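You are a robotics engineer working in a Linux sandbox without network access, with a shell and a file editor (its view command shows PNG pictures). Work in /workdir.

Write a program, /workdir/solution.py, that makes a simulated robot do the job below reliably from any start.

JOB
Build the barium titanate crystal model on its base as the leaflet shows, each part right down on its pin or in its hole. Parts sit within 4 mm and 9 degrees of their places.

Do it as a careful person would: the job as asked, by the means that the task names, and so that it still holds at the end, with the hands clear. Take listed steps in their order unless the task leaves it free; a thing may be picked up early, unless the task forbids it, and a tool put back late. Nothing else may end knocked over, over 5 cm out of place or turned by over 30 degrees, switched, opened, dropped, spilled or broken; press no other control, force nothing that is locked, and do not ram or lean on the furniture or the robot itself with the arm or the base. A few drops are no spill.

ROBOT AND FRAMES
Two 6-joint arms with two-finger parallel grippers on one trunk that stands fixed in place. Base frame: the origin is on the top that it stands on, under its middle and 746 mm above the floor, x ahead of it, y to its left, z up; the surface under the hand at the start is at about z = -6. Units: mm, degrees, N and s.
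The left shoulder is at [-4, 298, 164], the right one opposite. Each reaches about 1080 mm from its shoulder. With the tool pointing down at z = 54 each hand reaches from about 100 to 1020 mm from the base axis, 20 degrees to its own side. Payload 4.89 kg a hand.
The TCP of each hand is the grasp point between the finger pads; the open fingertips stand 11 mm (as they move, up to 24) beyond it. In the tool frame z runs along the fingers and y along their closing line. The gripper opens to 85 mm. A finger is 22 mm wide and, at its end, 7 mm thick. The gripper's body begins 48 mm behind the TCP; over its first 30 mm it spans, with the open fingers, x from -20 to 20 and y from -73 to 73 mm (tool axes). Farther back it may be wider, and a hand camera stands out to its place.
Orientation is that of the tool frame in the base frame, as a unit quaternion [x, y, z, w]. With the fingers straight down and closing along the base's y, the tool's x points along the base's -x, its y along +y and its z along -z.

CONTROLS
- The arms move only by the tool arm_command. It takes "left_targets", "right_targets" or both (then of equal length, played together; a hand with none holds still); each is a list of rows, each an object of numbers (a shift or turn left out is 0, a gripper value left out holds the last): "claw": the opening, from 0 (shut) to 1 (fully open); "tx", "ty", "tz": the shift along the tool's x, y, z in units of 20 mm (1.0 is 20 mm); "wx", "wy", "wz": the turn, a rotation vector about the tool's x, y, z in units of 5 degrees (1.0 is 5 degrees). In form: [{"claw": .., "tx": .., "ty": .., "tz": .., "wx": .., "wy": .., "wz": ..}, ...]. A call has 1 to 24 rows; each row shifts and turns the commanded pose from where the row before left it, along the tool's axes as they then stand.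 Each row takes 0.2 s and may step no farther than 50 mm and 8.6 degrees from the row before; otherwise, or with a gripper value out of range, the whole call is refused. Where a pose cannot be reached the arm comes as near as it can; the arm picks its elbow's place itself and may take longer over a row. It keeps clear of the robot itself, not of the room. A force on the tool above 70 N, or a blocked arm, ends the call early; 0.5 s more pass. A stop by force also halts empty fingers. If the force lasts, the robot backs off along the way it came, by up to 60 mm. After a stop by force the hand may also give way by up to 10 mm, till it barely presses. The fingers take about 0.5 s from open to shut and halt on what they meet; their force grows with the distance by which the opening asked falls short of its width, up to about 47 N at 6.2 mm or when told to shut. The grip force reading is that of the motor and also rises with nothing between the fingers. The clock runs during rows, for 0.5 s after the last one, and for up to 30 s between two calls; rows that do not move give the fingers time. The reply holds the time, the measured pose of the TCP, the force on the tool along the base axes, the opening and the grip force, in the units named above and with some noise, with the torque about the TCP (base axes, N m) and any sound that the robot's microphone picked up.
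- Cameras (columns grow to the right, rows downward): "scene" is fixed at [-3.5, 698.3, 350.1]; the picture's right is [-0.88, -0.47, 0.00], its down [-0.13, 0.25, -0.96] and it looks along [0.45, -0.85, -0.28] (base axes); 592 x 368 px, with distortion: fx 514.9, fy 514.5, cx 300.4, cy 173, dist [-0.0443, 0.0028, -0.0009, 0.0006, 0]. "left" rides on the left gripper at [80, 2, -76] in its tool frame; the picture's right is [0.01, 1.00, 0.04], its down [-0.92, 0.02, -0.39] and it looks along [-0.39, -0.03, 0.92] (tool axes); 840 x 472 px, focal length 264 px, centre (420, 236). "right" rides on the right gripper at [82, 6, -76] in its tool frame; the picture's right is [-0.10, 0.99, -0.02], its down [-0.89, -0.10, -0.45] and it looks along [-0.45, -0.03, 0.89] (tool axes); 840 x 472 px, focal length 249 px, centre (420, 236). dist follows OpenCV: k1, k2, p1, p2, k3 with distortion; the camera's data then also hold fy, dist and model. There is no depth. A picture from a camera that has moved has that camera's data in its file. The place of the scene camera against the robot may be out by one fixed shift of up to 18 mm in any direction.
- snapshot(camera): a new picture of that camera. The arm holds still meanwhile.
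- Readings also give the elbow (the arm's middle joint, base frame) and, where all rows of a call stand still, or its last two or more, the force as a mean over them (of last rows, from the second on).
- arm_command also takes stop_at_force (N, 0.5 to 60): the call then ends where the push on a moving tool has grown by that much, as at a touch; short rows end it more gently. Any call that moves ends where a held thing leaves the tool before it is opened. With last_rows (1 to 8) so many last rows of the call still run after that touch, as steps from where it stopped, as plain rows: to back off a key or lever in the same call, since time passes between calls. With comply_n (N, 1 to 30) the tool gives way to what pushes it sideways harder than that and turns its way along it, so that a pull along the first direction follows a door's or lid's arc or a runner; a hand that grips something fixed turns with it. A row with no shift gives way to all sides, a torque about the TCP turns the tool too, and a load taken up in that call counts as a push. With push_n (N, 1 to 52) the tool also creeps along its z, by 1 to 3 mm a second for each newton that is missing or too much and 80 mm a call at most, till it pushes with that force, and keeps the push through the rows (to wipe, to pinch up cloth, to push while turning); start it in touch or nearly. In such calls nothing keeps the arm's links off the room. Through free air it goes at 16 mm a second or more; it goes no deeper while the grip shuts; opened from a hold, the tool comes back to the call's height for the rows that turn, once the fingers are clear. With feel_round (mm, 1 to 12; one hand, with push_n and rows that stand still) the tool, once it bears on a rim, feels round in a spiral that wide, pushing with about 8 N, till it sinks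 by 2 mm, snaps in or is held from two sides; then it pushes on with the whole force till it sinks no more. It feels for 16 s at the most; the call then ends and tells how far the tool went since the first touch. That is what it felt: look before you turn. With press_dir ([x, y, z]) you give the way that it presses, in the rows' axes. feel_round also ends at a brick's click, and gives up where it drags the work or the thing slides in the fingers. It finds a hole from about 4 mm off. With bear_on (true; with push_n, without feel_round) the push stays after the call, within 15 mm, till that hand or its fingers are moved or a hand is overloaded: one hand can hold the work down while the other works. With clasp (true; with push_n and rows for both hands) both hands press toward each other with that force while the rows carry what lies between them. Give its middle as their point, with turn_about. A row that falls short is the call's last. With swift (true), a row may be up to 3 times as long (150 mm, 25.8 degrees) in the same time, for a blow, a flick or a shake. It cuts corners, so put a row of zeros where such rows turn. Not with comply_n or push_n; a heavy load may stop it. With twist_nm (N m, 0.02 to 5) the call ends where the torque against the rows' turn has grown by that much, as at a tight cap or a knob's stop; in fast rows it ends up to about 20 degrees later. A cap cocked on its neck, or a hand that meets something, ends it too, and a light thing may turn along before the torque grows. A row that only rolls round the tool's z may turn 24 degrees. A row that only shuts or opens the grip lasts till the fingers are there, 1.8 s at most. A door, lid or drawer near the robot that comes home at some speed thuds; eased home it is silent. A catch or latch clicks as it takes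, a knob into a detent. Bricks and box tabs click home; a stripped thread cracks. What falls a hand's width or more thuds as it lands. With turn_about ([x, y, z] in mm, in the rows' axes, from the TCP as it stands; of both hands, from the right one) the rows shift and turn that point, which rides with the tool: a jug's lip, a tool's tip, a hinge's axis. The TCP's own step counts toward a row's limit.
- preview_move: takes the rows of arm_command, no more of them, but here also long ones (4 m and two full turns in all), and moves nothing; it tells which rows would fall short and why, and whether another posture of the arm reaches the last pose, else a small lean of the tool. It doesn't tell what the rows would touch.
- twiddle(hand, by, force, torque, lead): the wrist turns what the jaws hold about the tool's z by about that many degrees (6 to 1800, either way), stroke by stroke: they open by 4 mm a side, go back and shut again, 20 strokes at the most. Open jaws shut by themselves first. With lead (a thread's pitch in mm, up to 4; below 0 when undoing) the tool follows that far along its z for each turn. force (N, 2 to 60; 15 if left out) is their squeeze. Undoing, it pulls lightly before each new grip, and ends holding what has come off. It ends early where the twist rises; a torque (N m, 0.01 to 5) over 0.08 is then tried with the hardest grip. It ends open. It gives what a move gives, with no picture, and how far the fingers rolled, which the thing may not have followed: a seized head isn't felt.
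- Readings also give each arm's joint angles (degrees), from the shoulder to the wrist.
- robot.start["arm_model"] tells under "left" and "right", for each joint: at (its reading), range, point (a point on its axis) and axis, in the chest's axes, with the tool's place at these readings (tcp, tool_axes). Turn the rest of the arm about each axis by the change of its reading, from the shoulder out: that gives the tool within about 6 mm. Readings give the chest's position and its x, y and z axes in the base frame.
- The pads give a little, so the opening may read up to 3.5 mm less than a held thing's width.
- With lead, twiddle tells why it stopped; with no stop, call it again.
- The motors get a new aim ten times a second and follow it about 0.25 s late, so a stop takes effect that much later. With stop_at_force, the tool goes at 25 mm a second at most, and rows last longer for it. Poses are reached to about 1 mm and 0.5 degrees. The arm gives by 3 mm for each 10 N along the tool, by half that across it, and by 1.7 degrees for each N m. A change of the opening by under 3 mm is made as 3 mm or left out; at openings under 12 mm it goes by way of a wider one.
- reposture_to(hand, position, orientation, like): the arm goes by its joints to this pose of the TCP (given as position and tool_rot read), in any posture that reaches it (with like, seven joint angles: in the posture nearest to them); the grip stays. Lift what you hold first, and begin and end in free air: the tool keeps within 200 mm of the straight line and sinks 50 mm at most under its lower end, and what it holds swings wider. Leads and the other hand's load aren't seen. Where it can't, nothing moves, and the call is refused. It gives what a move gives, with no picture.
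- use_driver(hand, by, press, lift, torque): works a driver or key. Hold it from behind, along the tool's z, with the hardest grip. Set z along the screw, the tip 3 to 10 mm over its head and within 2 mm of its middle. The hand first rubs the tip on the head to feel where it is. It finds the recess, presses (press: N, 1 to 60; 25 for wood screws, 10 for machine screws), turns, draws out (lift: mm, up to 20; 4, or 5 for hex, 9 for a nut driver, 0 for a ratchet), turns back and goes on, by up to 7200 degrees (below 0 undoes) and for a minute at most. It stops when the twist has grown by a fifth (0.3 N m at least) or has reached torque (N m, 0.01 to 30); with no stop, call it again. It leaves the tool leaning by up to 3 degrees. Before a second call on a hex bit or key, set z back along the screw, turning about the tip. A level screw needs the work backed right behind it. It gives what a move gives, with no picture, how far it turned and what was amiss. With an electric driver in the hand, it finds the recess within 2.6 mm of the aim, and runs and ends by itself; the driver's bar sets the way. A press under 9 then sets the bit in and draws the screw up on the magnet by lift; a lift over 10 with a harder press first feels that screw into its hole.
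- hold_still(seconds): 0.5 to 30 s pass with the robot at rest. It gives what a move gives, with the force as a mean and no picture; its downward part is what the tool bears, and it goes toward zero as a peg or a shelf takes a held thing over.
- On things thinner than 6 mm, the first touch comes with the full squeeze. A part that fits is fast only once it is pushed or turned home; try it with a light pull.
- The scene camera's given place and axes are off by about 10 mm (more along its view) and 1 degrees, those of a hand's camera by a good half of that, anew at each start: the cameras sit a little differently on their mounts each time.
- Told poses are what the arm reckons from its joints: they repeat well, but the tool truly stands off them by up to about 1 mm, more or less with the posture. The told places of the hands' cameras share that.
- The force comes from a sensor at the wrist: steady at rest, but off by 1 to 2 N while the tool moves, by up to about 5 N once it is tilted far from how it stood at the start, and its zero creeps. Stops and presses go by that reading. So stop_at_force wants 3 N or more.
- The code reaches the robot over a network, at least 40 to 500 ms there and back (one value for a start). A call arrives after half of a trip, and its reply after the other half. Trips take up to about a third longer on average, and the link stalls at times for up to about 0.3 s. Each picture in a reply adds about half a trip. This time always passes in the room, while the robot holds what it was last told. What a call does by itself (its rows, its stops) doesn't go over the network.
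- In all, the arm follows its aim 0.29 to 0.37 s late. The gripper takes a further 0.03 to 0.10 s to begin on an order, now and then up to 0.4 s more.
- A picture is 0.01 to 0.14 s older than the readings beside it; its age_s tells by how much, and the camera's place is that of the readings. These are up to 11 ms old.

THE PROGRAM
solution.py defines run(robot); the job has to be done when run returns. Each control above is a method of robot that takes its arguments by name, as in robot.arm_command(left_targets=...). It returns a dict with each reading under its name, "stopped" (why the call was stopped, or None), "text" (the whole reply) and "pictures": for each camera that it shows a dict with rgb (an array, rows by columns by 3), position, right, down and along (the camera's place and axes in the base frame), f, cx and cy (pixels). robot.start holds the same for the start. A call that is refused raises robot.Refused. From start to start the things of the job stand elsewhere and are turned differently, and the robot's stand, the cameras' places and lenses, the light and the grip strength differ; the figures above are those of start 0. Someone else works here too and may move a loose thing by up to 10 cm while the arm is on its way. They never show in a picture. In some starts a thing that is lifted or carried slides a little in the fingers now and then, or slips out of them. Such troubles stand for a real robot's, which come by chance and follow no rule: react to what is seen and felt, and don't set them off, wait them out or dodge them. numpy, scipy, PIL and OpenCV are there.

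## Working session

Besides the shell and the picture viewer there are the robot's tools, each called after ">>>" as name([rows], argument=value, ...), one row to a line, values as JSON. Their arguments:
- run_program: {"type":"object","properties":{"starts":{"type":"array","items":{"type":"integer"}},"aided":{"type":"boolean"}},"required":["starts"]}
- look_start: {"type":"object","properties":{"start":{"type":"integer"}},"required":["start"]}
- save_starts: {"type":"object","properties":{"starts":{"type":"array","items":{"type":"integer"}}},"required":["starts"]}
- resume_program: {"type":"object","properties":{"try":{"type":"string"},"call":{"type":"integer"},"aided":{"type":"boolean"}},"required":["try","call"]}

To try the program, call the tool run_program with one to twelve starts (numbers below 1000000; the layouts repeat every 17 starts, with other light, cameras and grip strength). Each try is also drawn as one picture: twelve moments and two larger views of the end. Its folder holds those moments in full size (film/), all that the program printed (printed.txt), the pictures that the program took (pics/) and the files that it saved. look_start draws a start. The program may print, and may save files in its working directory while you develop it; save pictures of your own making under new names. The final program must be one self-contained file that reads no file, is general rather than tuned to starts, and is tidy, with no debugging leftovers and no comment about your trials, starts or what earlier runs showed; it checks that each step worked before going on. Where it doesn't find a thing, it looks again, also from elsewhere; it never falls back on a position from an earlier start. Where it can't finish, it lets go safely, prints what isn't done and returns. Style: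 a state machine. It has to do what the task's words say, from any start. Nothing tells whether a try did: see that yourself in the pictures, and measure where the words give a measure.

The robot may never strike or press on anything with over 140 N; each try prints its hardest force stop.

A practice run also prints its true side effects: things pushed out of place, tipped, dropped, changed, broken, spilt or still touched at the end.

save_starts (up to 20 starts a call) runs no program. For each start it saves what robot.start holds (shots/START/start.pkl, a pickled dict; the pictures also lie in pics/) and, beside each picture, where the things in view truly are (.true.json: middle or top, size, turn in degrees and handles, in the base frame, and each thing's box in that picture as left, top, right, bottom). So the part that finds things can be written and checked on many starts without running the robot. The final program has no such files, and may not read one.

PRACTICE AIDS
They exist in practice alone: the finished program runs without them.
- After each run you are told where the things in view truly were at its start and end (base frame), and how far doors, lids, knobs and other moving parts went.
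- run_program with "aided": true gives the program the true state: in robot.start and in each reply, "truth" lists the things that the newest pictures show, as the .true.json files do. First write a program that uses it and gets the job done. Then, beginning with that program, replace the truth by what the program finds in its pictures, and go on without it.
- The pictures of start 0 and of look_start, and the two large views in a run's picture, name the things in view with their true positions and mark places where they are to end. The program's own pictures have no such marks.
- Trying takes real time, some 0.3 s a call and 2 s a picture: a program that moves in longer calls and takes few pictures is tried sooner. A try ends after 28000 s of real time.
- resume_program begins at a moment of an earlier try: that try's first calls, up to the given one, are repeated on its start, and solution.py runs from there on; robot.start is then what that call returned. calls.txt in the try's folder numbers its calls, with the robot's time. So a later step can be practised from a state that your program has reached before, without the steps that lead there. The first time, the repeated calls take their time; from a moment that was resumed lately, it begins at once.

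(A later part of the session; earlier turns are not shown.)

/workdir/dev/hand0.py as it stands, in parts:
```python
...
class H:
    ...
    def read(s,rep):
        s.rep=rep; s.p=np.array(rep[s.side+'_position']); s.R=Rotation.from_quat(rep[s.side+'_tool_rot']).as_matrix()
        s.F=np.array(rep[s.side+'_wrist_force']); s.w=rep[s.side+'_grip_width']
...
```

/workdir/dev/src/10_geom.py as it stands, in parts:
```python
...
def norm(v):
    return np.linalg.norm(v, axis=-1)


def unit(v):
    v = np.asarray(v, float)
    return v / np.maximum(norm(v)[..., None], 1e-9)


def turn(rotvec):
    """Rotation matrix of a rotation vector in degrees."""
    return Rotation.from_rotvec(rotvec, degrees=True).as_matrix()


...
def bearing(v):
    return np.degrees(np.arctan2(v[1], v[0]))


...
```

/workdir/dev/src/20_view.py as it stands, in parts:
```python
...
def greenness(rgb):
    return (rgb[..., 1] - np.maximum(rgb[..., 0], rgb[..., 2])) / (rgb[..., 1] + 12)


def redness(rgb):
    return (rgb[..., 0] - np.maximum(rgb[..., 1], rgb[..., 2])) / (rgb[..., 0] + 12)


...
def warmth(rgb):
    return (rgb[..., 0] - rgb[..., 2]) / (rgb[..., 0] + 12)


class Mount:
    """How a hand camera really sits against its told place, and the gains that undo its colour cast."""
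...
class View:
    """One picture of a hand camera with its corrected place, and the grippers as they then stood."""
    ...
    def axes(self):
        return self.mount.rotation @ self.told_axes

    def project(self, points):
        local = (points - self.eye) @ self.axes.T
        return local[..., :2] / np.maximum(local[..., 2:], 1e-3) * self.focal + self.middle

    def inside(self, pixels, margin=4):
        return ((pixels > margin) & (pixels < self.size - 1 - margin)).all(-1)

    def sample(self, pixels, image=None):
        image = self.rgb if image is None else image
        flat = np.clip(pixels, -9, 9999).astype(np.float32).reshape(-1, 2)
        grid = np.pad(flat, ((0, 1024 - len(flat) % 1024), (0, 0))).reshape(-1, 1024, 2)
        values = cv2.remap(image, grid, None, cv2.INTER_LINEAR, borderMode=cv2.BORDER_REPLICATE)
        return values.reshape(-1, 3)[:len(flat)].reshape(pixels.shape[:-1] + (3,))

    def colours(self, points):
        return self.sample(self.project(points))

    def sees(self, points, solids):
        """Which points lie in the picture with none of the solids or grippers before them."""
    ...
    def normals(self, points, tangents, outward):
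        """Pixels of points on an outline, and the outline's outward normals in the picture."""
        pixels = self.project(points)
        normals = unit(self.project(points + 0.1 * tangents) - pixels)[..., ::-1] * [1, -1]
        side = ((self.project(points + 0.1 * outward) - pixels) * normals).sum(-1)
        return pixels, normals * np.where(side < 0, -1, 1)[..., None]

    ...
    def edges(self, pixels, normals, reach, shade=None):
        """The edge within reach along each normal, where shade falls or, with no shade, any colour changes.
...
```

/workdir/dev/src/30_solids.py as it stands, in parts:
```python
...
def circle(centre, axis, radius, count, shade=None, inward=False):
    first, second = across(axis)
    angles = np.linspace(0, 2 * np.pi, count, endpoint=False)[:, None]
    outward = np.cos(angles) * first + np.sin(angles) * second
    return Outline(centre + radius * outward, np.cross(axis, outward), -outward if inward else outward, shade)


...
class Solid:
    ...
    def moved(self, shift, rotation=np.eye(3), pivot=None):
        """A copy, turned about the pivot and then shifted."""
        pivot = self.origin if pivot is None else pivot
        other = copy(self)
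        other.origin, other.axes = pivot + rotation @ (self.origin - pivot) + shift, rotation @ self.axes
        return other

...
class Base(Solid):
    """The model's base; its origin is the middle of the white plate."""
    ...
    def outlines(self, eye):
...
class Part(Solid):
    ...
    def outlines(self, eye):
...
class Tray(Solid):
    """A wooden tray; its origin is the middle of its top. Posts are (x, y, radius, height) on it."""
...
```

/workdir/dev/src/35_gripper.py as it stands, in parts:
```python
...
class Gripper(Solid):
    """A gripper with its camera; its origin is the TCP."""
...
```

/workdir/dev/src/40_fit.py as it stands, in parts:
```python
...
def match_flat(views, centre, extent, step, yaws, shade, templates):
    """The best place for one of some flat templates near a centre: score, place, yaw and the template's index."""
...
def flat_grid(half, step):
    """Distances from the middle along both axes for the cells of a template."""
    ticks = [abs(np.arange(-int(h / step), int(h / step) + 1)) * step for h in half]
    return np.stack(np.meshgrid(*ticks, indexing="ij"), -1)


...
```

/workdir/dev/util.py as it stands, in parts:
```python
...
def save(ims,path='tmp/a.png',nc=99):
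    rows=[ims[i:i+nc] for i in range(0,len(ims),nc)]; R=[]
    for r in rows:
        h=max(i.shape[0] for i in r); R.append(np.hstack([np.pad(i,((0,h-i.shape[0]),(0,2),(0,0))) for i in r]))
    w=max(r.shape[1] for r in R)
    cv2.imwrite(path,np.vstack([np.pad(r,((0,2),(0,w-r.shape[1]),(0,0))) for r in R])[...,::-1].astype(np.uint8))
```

View /workdir/tmp/a.png

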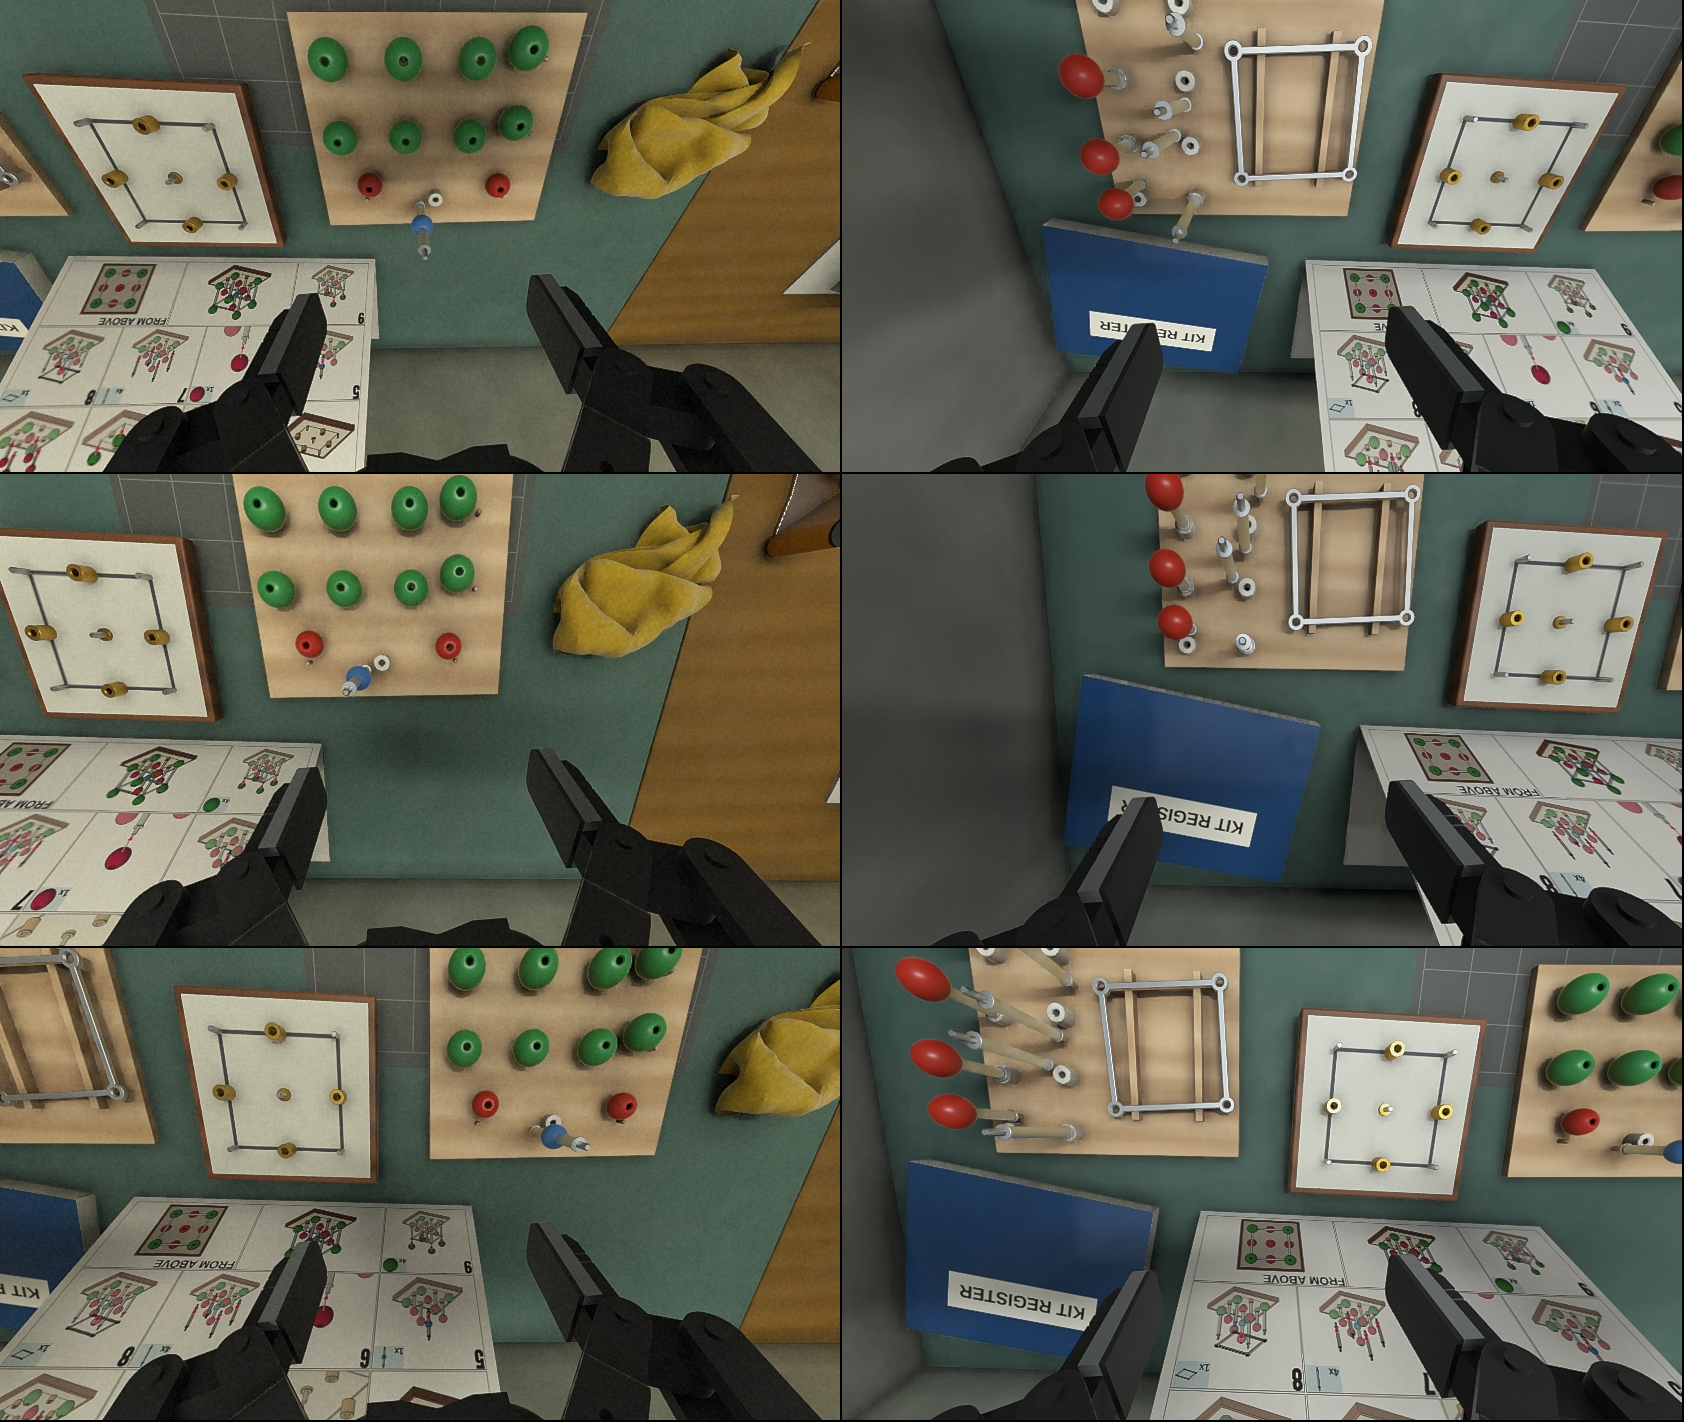

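```bash
cd /workdir; cat >> dev/util.py <<'E'
S6=(1,3,4,5,6,8,9,10,11,13,15,16)
def data6(s):
    L=pickle.load(open(f'/workdir/runs/006_start{s}/log.pkl','rb')); C=pickle.load(open('/workdir/tmp/cal6.pkl','rb'))[s]
    M={}
    for side in C: M[side]=Mount(); M[side].set(C[side][0]); M[side].gains=C[side][1]
    def V(tag,side=None): return [View(l['pic'],M[l['side']],[Gripper(*h) for h in l['hands'].values()]) for l in L if l['tag']==tag and side in (None,l['side'])]
    T={}
    for l in L:
        for t in l['truth']: T[(t['name'],tuple(t['centre']))]=t
    return V,Base(*C['right'][2:]),list(T.values())
E
cat > dev/t5.py <<'E'
exec(open('dev/util.py').read())
ims=[]
for s in S6[:6]:
    V,b,T=data6(s)
    for v in V('home'):
        us=np.arange(-330,330,1.6); vs=np.arange(-700,700,1.6)
        P=b.origin-[0,0,11]-us[:,None,None]*np.array([1,0,0])-vs[None,:,None]*np.array([0,1,0])
        px=v.project(P); ims.append((v.sample(px)*v.inside(px)[...,None]).clip(0,255))
save(ims[:8],'tmp/a.png',2)
E
python dev/t5.py
```

```text
(no output)
```

View /workdir/tmp/a.png

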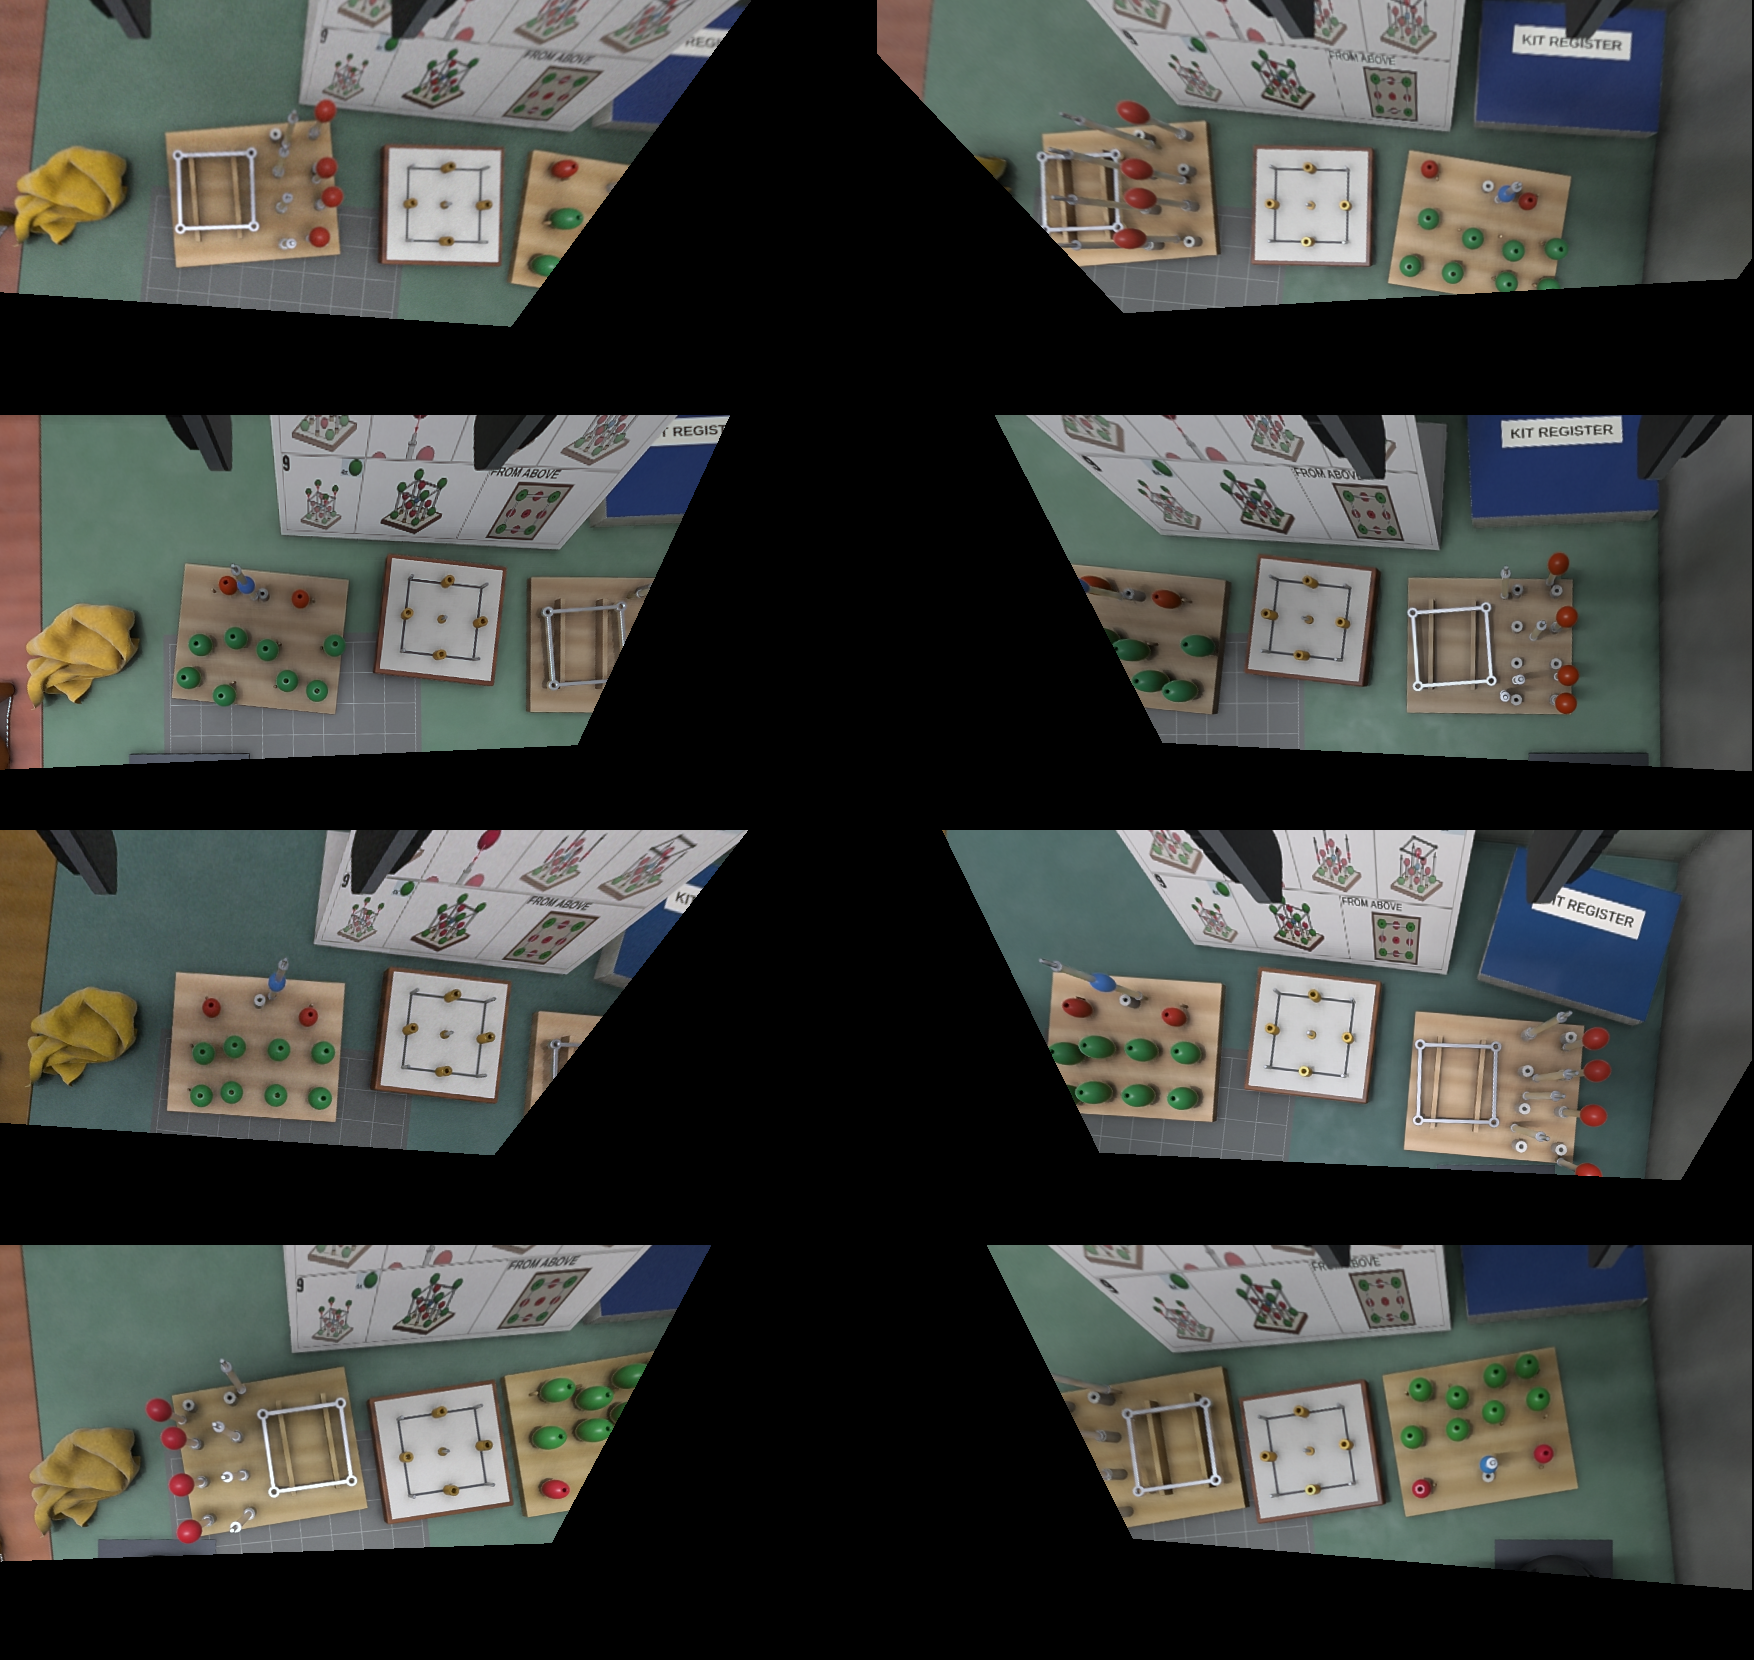

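```bash
cd /workdir; cat > dev/t6.py <<'E'
exec(open('dev/util.py').read())
import time
def wood(rgb): return np.clip(warmth(rgb)/0.15,0,1)
ims=[]; out={}
for s in S6:
    V,b,T=data6(s); k=b.scale
    for side,sg in (('left',1),('right',-1)):
        t0=time.time()
        vs=V('home',side)+V('tray',side); half=np.array([115,140.]); step=4
        tpl=(flat_grid(half+16,step/k)<half).all(-1)
        sc,pl,yaw,_=match_flat(vs,b.origin+[0,sg*265,-11*k],300,step,np.arange(-90,90,3.),wood,[tpl])
        tr=Tray(pl,turn([0,0,yaw]),k,half)
        f=fit(tr,vs,[b],[10,10,0,0,0,3],reaches=(8,4,3))
        tr=f.thing
        # per-side offsets
        offs=[]
        for v in vs[1:3]:
            o=tr.outlines(v.eye)[0]; px,n=v.normals(*o[:3]); off,w=v.edges(px,n,6,warmth); seen=v.sees(o.points,[])
            mm=0.1/abs(((v.project(o.points+0.1*o.outward)-px)*n).sum(1))
            offs.append(np.where(seen&(w>.3),off*mm,np.nan).reshape(4,-1))
        print(s,side,'%.2f'%sc,tr.origin-b.origin,'yaw %.1f sup %.2f'%(bearing(tr.axes[:,0]),f.support),np.nanmedian(np.hstack(offs),1)/k,'%.1fs'%(time.time()-t0))
        out[s,side]=(tr.origin,tr.axes)
pickle.dump(out,open('tmp/tray6.pkl','wb'))
E
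python dev/t6.py 2>&1 | grep -v -i warn
```

```text
  print(s,side,'%.2f'%sc,tr.origin-b.origin,'yaw %.1f sup %.2f'%(bearing(tr.axes[:,0]),f.support),np.nanmedian(np.hstack(offs),1)/k,'%.1fs'%(time.time()-t0))
1 left 0.72 [ 20.1  297.6  -10.32] yaw 4.7 sup 0.46 [ 3.67  0.29 -0.01  3.38] 0.5s
1 right 0.70 [ -35.9  -262.85  -10.32] yaw -9.0 sup 0.64 [0.38 0.2  1.47 2.08] 0.5s
3 left 0.74 [-27.17 284.47 -10.36] yaw -5.8 sup 0.67 [1.55 0.87 0.31 0.7 ] 0.5s
3 right 0.76 [ -38.91 -279.68  -10.36] yaw -0.7 sup 0.84 [0.97 0.32 0.12 0.79] 0.5s
4 left 0.72 [-16.17 290.98 -10.67] yaw -3.9 sup 0.68 [0.82 0.99 0.89 0.75] 0.5s
4 right 0.77 [ -80.33 -286.49  -10.67] yaw -4.9 sup 0.69 [0.26 0.06  nan 1.32] 0.5s
5 left 0.80 [ -0.36 268.92 -11.03] yaw 9.4 sup 0.73 [1.02 0.84 0.38 0.02] 0.5s
5 right 0.81 [  31.43 -264.25  -11.03] yaw 9.3 sup 0.79 [1.15 0.5  0.17 1.17] 0.5s
6 left 0.79 [-23.38 296.61 -10.35] yaw 0.7 sup 0.85 [ 0.42 -0.01  0.23 -0.11] 0.5s
6 right 0.76 [ -20.87 -276.6   -10.35] yaw -5.0 sup 0.86 [0.74 0.63 0.32 0.51] 0.5s
8 left 0.75 [-10.77 274.44 -10.59] yaw 3.7 sup 0.54 [1.8  0.7  0.14 1.34] 0.5s
8 right 0.68 [ -50.75 -252.09  -10.59] yaw -8.9 sup 0.69 [-0.12 -0.03   nan  1.61] 0.5s
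9 left 0.73 [  2.94 286.8  -10.27] yaw 1.2 sup 0.49 [2.84 2.44 0.11 0.26] 0.4s
9 right 0.82 [ -51.76 -280.97  -10.27] yaw 12.9 sup 0.69 [0.17 0.23 1.54 1.47] 0.4s
10 left 0.83 [  7.18 259.95 -10.53] yaw -7.1 sup 0.44 [2.17 1.38 0.06 0.51] 0.5s
10 right 0.77 [ -78.7  -290.52  -10.53] yaw -3.1 sup 0.80 [-0.05  0.55  1.44  0.86] 0.5s
11 left 0.81 [  2.03 294.61 -10.77] yaw 7.7 sup 0.75 [1.3  0.57 0.18 0.32] 0.5s
11 right 0.80 [  77.6  -288.96  -10.77] yaw 0.5 sup 0.63 [0.63 1.15 0.16 0.57] 0.5s
13 left 0.73 [-67.08 277.55 -10.64] yaw -9.7 sup 0.68 [0.66 1.05 1.06 0.68] 0.5s
13 right 0.79 [ -37.6  -259.94  -10.64] yaw 5.0 sup 0.57 [1.38 0.28 0.19 1.09] 0.5s
15 left 0.85 [ 52.56 274.25 -10.8 ] yaw -1.8 sup 0.62 [0.92 1.17 0.65 0.45] 0.5s
15 right 0.74 [ -27.07 -258.56  -10.8 ] yaw -7.4 sup 0.66 [0.41 0.73 0.6  0.98] 0.5s
16 left 0.77 [ 12.43 281.05 -11.24] yaw -13.4 sup 0.51 [1.94 0.81 0.51 1.13] 0.5s
16 right 0.80 [ -27.41 -273.03  -11.24] yaw -4.0 sup 0.47 [1.96 0.26 0.17 1.91] 0.5s
```

```bash
cd /workdir; cat > dev/t7.py <<'E'
exec(open('dev/util.py').read())
import time
TR=pickle.load(open('tmp/tray6.pkl','rb'))
ims=[]; acc={0:[],1:[]}
for s in S6:
    V,b,T=data6(s); k=b.scale
    for side,sg in (('left',1),('right',-1)):
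        vs=V('home',side)+V('tray',side); half=np.array([115,140.])
        tr=Tray(*TR[s,side],k,half)
        f=fit(tr,vs,[b],[10,10,0,0,0,3],reaches=(2.9,2,2)); tr=f.thing
        offs=[]
        for v in vs[:3]:
            o=tr.outlines(v.eye)[0]; px,n=v.normals(*o[:3]); off,w=v.edges(px,n,4,None); seen=v.sees(o.points,[])
            mm=0.1/abs(((v.project(o.points+0.1*o.outward)-px)*n).sum(1))
            offs.append(np.where(seen&(w>.3),off*mm,np.nan).reshape(4,-1))
        o=np.nanmedian(np.hstack(offs),1)/k
        print(s,side,'%.3f %.2f'%(k,f.support),o[:2]+o[2:])
        us=np.arange(-125,125,1/3); ws=np.arange(-150,150,1/3)
        G=np.stack(np.meshgrid(us,ws,indexing='ij'),-1); G=np.dstack([G,0*G[...,0]])
        im=vs[1].colours(tr.at(G))
        ball=(greenness(im[40:-40,40:-40])>.25).mean()>.03
        red=redness(im)>.5
        m=G[red].mean(0)
        if (ball and m[0]<0) or (not ball and m[1]<0): tr=tr.moved(0,turn([0,0,180]))
        TR[s,side]=(tr.origin,tr.axes,ball)
        for v in vs:
            acc[int(ball)].append([np.where(v.inside(v.project(tr.at(G+[0,0,h])))[...,None],v.colours(tr.at(G+[0,0,h])),np.nan).astype(np.float16) for h in (0,14)])
pickle.dump(TR,open('tmp/tray7.pkl','wb'))
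for t in (0,1):
    for j in (0,1):
        im=np.nanmean(np.array([a[j] for a in acc[t]],np.float32),0).clip(0,255).astype(np.uint8).copy()
        for u in range(-120,121,20): cv2.putText(im,str(u),(0,int((u+125)*3)+4),0,.4,(255,255,0)); im[int((u+125)*3),::6]=(255,255,0)
        for u in range(-140,141,20): cv2.putText(im,str(u),(int((u+150)*3)-10,10),0,.4,(255,255,0)); im[::6,int((u+150)*3)]=(255,255,0)
        ims.append(im)
save(ims,'tmp/a.png',2)
E
python dev/t7.py 2>&1 | grep -v -i warn
```

```text
  o=np.nanmedian(np.hstack(offs),1)/k
1 left 0.938 0.81 [0.14 0.25]
1 right 0.938 0.95 [-0.8  -1.18]
3 left 0.941 0.91 [-1.29 -1.04]
3 right 0.941 0.86 [-1.22 -1.16]
4 left 0.970 0.83 [-1.34 -1.31]
4 right 0.970 0.86 [-0.54 -1.18]
5 left 1.003 0.74 [-1.25 -1.42]
5 right 1.003 0.93 [-1.4  -1.45]
6 left 0.941 0.50 [-2.08 -2.27]
6 right 0.941 0.79 [-1.31 -1.67]
8 left 0.963 0.92 [-1.14 -1.16]
8 right 0.963 0.71 [  nan -1.29]
9 left 0.934 0.90 [-0.19 -0.18]
9 right 0.934 0.84 [-0.76 -1.11]
10 left 0.957 0.88 [-0.46 -0.41]
10 right 0.957 0.88 [-1.36 -1.23]
11 left 0.979 0.64 [-1.23 -1.44]
11 right 0.979 0.77 [-1.76 -1.31]
13 left 0.967 0.88 [-0.98 -0.98]
13 right 0.967 0.74 [-1.15 -1.27]
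15 left 0.982 0.79 [-1.06 -1.2 ]
15 right 0.982 0.90 [-0.91 -1.16]
16 left 1.021 0.94 [-0.57 -0.77]
16 right 1.021 0.86 [-0.85 -0.75]
```

View /workdir/tmp/a.png

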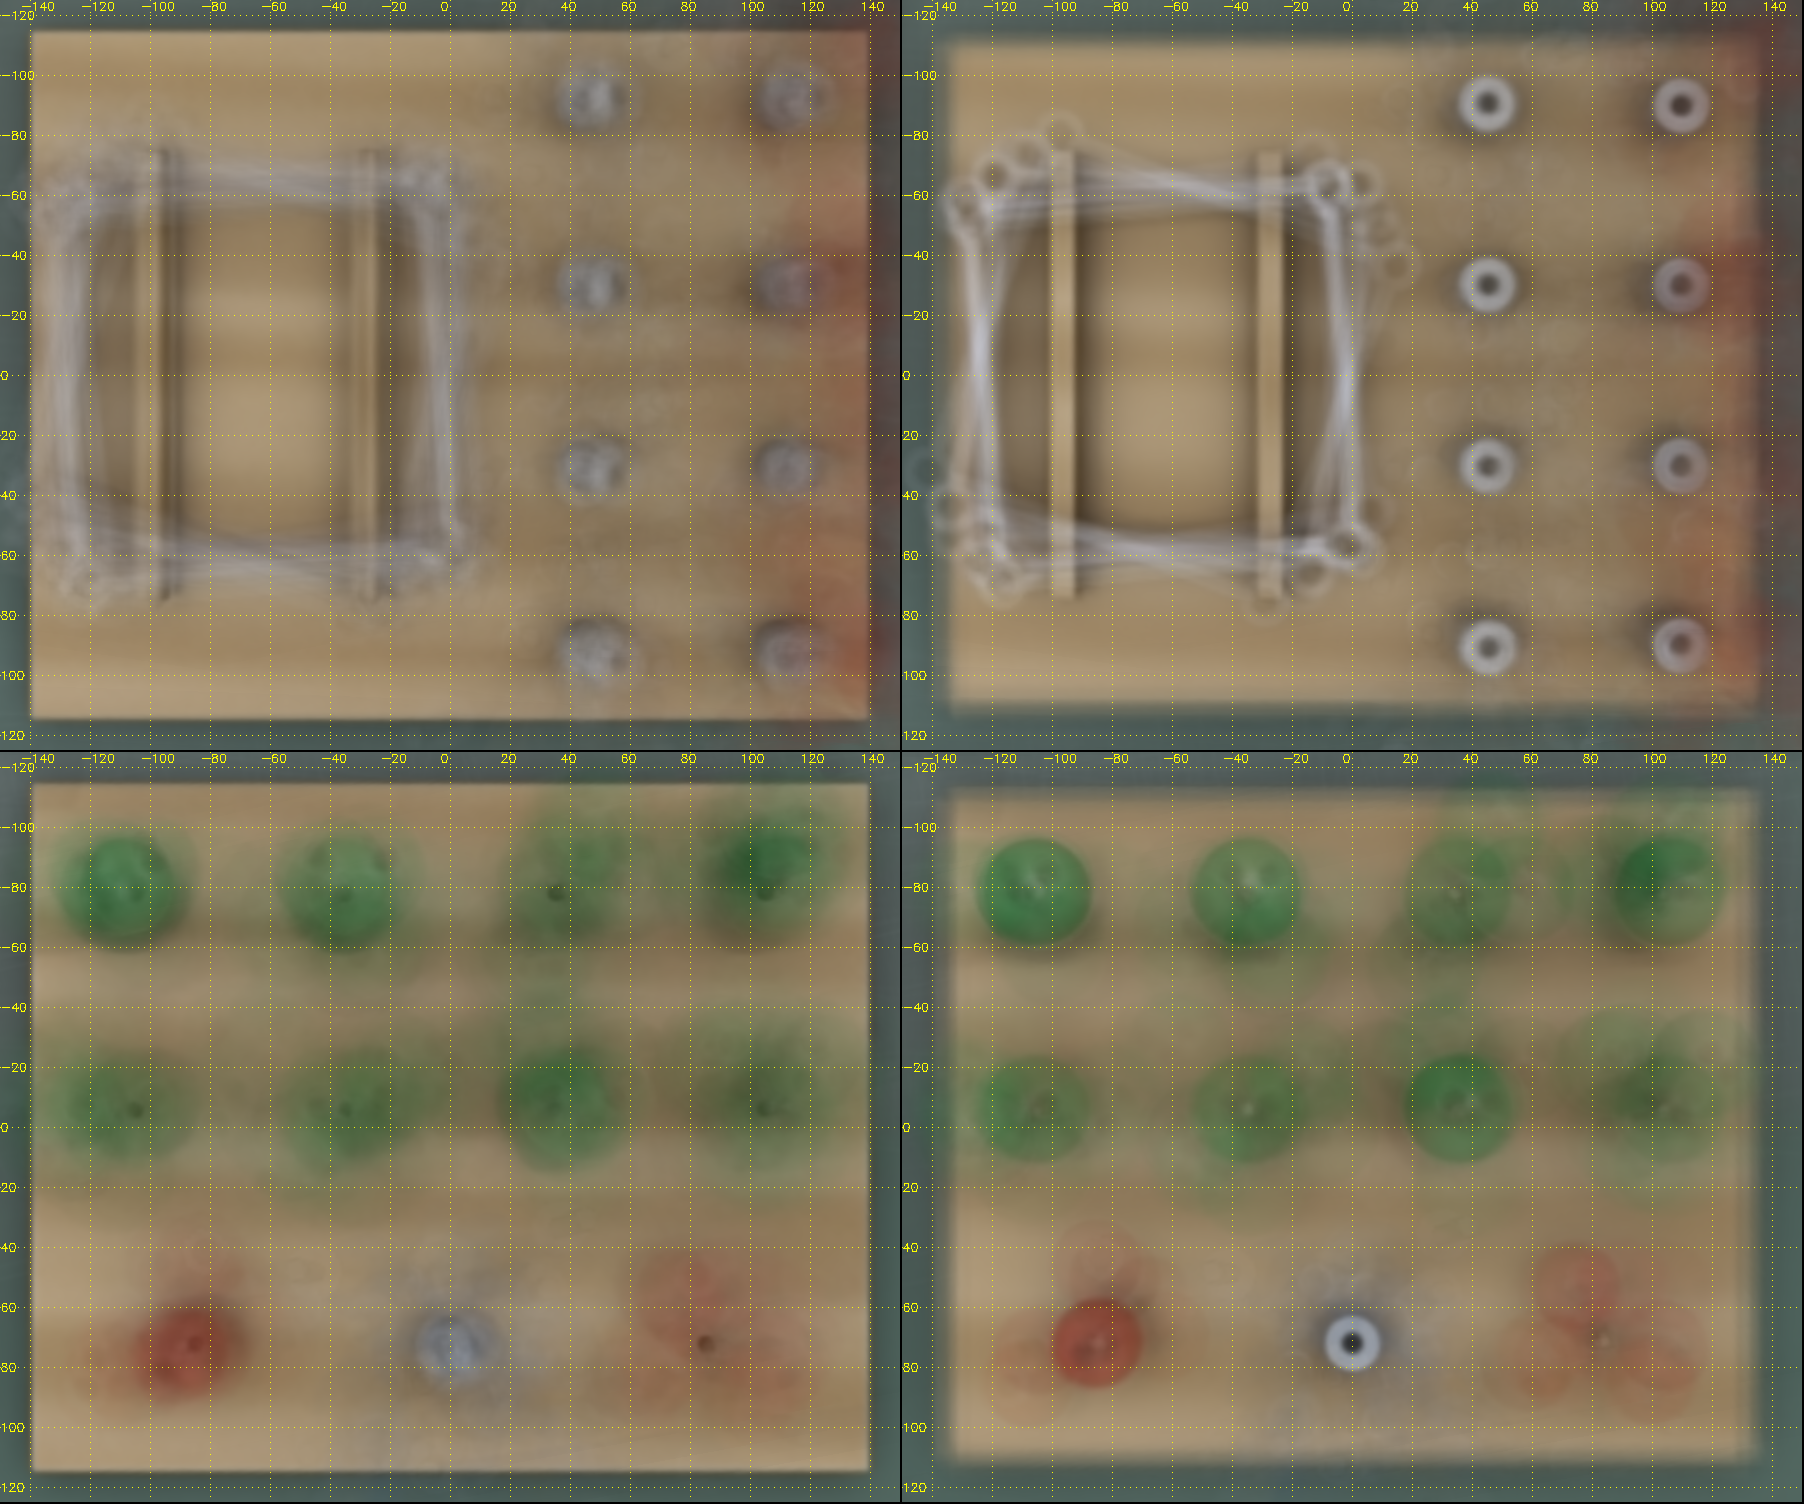

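```bash
cd /workdir
cat > dev/t8.py <<'E'
exec(open('dev/util.py').read())
# colour statistics of things
for s in S6:
    V,b,T=data6(s); k=b.scale
    out=[]
    for name,h,f in (('green ball',None,greenness),('drilled red ball',None,redness),('stalked red ball',30,redness),('blue centre ball',None,blueness)):
        c=[]
        for v in V('tray'):
            for t in T:
                if t['name']==name:
                    p=np.array(t['centre'])+[0,0,(h or 0)*k]
                    if norm(p-v.eye)<380:
                        pts=circle(p,unit(v.eye-p),9,12).points
                        if v.inside(v.project(pts)).all(): c.append(np.median(v.colours(pts),0))
        if c: c=np.array(c); out.append('%s %s %.2f..%.2f'%(name[:5],np.median(c,0).round(),f(c).min(),f(c).max()))
    v=V('home')[0]
    m=np.median(v.colours(b.at([[x,y,-21] for x in (108,112) for y in np.r_[-90:90:10]])),0)
    print(s,' | '.join(out),'mat',m.round(),'%.2f'%greenness(m))
print({t['name'] for s in S6 for t in data6(s)[2]})
E
python dev/t8.py
```

```text
1 green [ 58. 117.  73.] 0.33..0.36 | stalk [138.  43.  32.] 0.60..0.65 mat [76. 74. 66.] -0.02
3 green [40. 95. 57.] 0.32..0.37 | stalk [112.  35.   9.] 0.59..0.63 mat [80. 61. 51.] -0.26
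4 green [ 45. 102.  58.] 0.36..0.40 | stalk [130.  36.  27.] 0.65..0.67 mat [86. 65. 54.] -0.28
5 green [ 45. 104.  45.] 0.47..0.52 | stalk [141.  34.  44.] 0.61..0.65 mat [71. 88. 81.] 0.07
6 green [ 57. 114.  68.] 0.35..0.38 | stalk [135.  42.  34.] 0.59..0.64 mat [57. 72. 66.] 0.07
8 green [ 50. 129.  62.] 0.43..0.49 | stalk [130.  28.  10.] 0.72..0.73 mat [84. 79. 73.] -0.05
9 green [ 67. 140.  86.] 0.33..0.37 | stalk [150.  48.  32.] 0.59..0.64 mat [139. 105.  92.] -0.29
10 green [ 49. 108.  54.] 0.42..0.46 | stalk [150.  48.  50.] 0.56..0.64 mat [92. 80. 71.] -0.13
11 green [ 51. 121.  70.] 0.32..0.39 | stalk [129.  42.   8.] 0.48..0.64 mat [75. 88. 84.] 0.04
13 green [ 58. 131.  73.] 0.38..0.42 | stalk [169.  51.  39.] 0.61..0.66 mat [84. 73. 51.] -0.14
15 green [ 44. 117.  69.] 0.35..0.39 | stalk [132.  37.  19.] 0.63..0.70 mat [66. 80. 77.] 0.03
16 green [ 54. 101.  58.] 0.34..0.39 | stalk [119.  38.  44.] 0.52..0.59 mat [68. 66. 60.] -0.03
{'green ball', 'crystal model base', 'stalked red ball', 'corner rod'}
```

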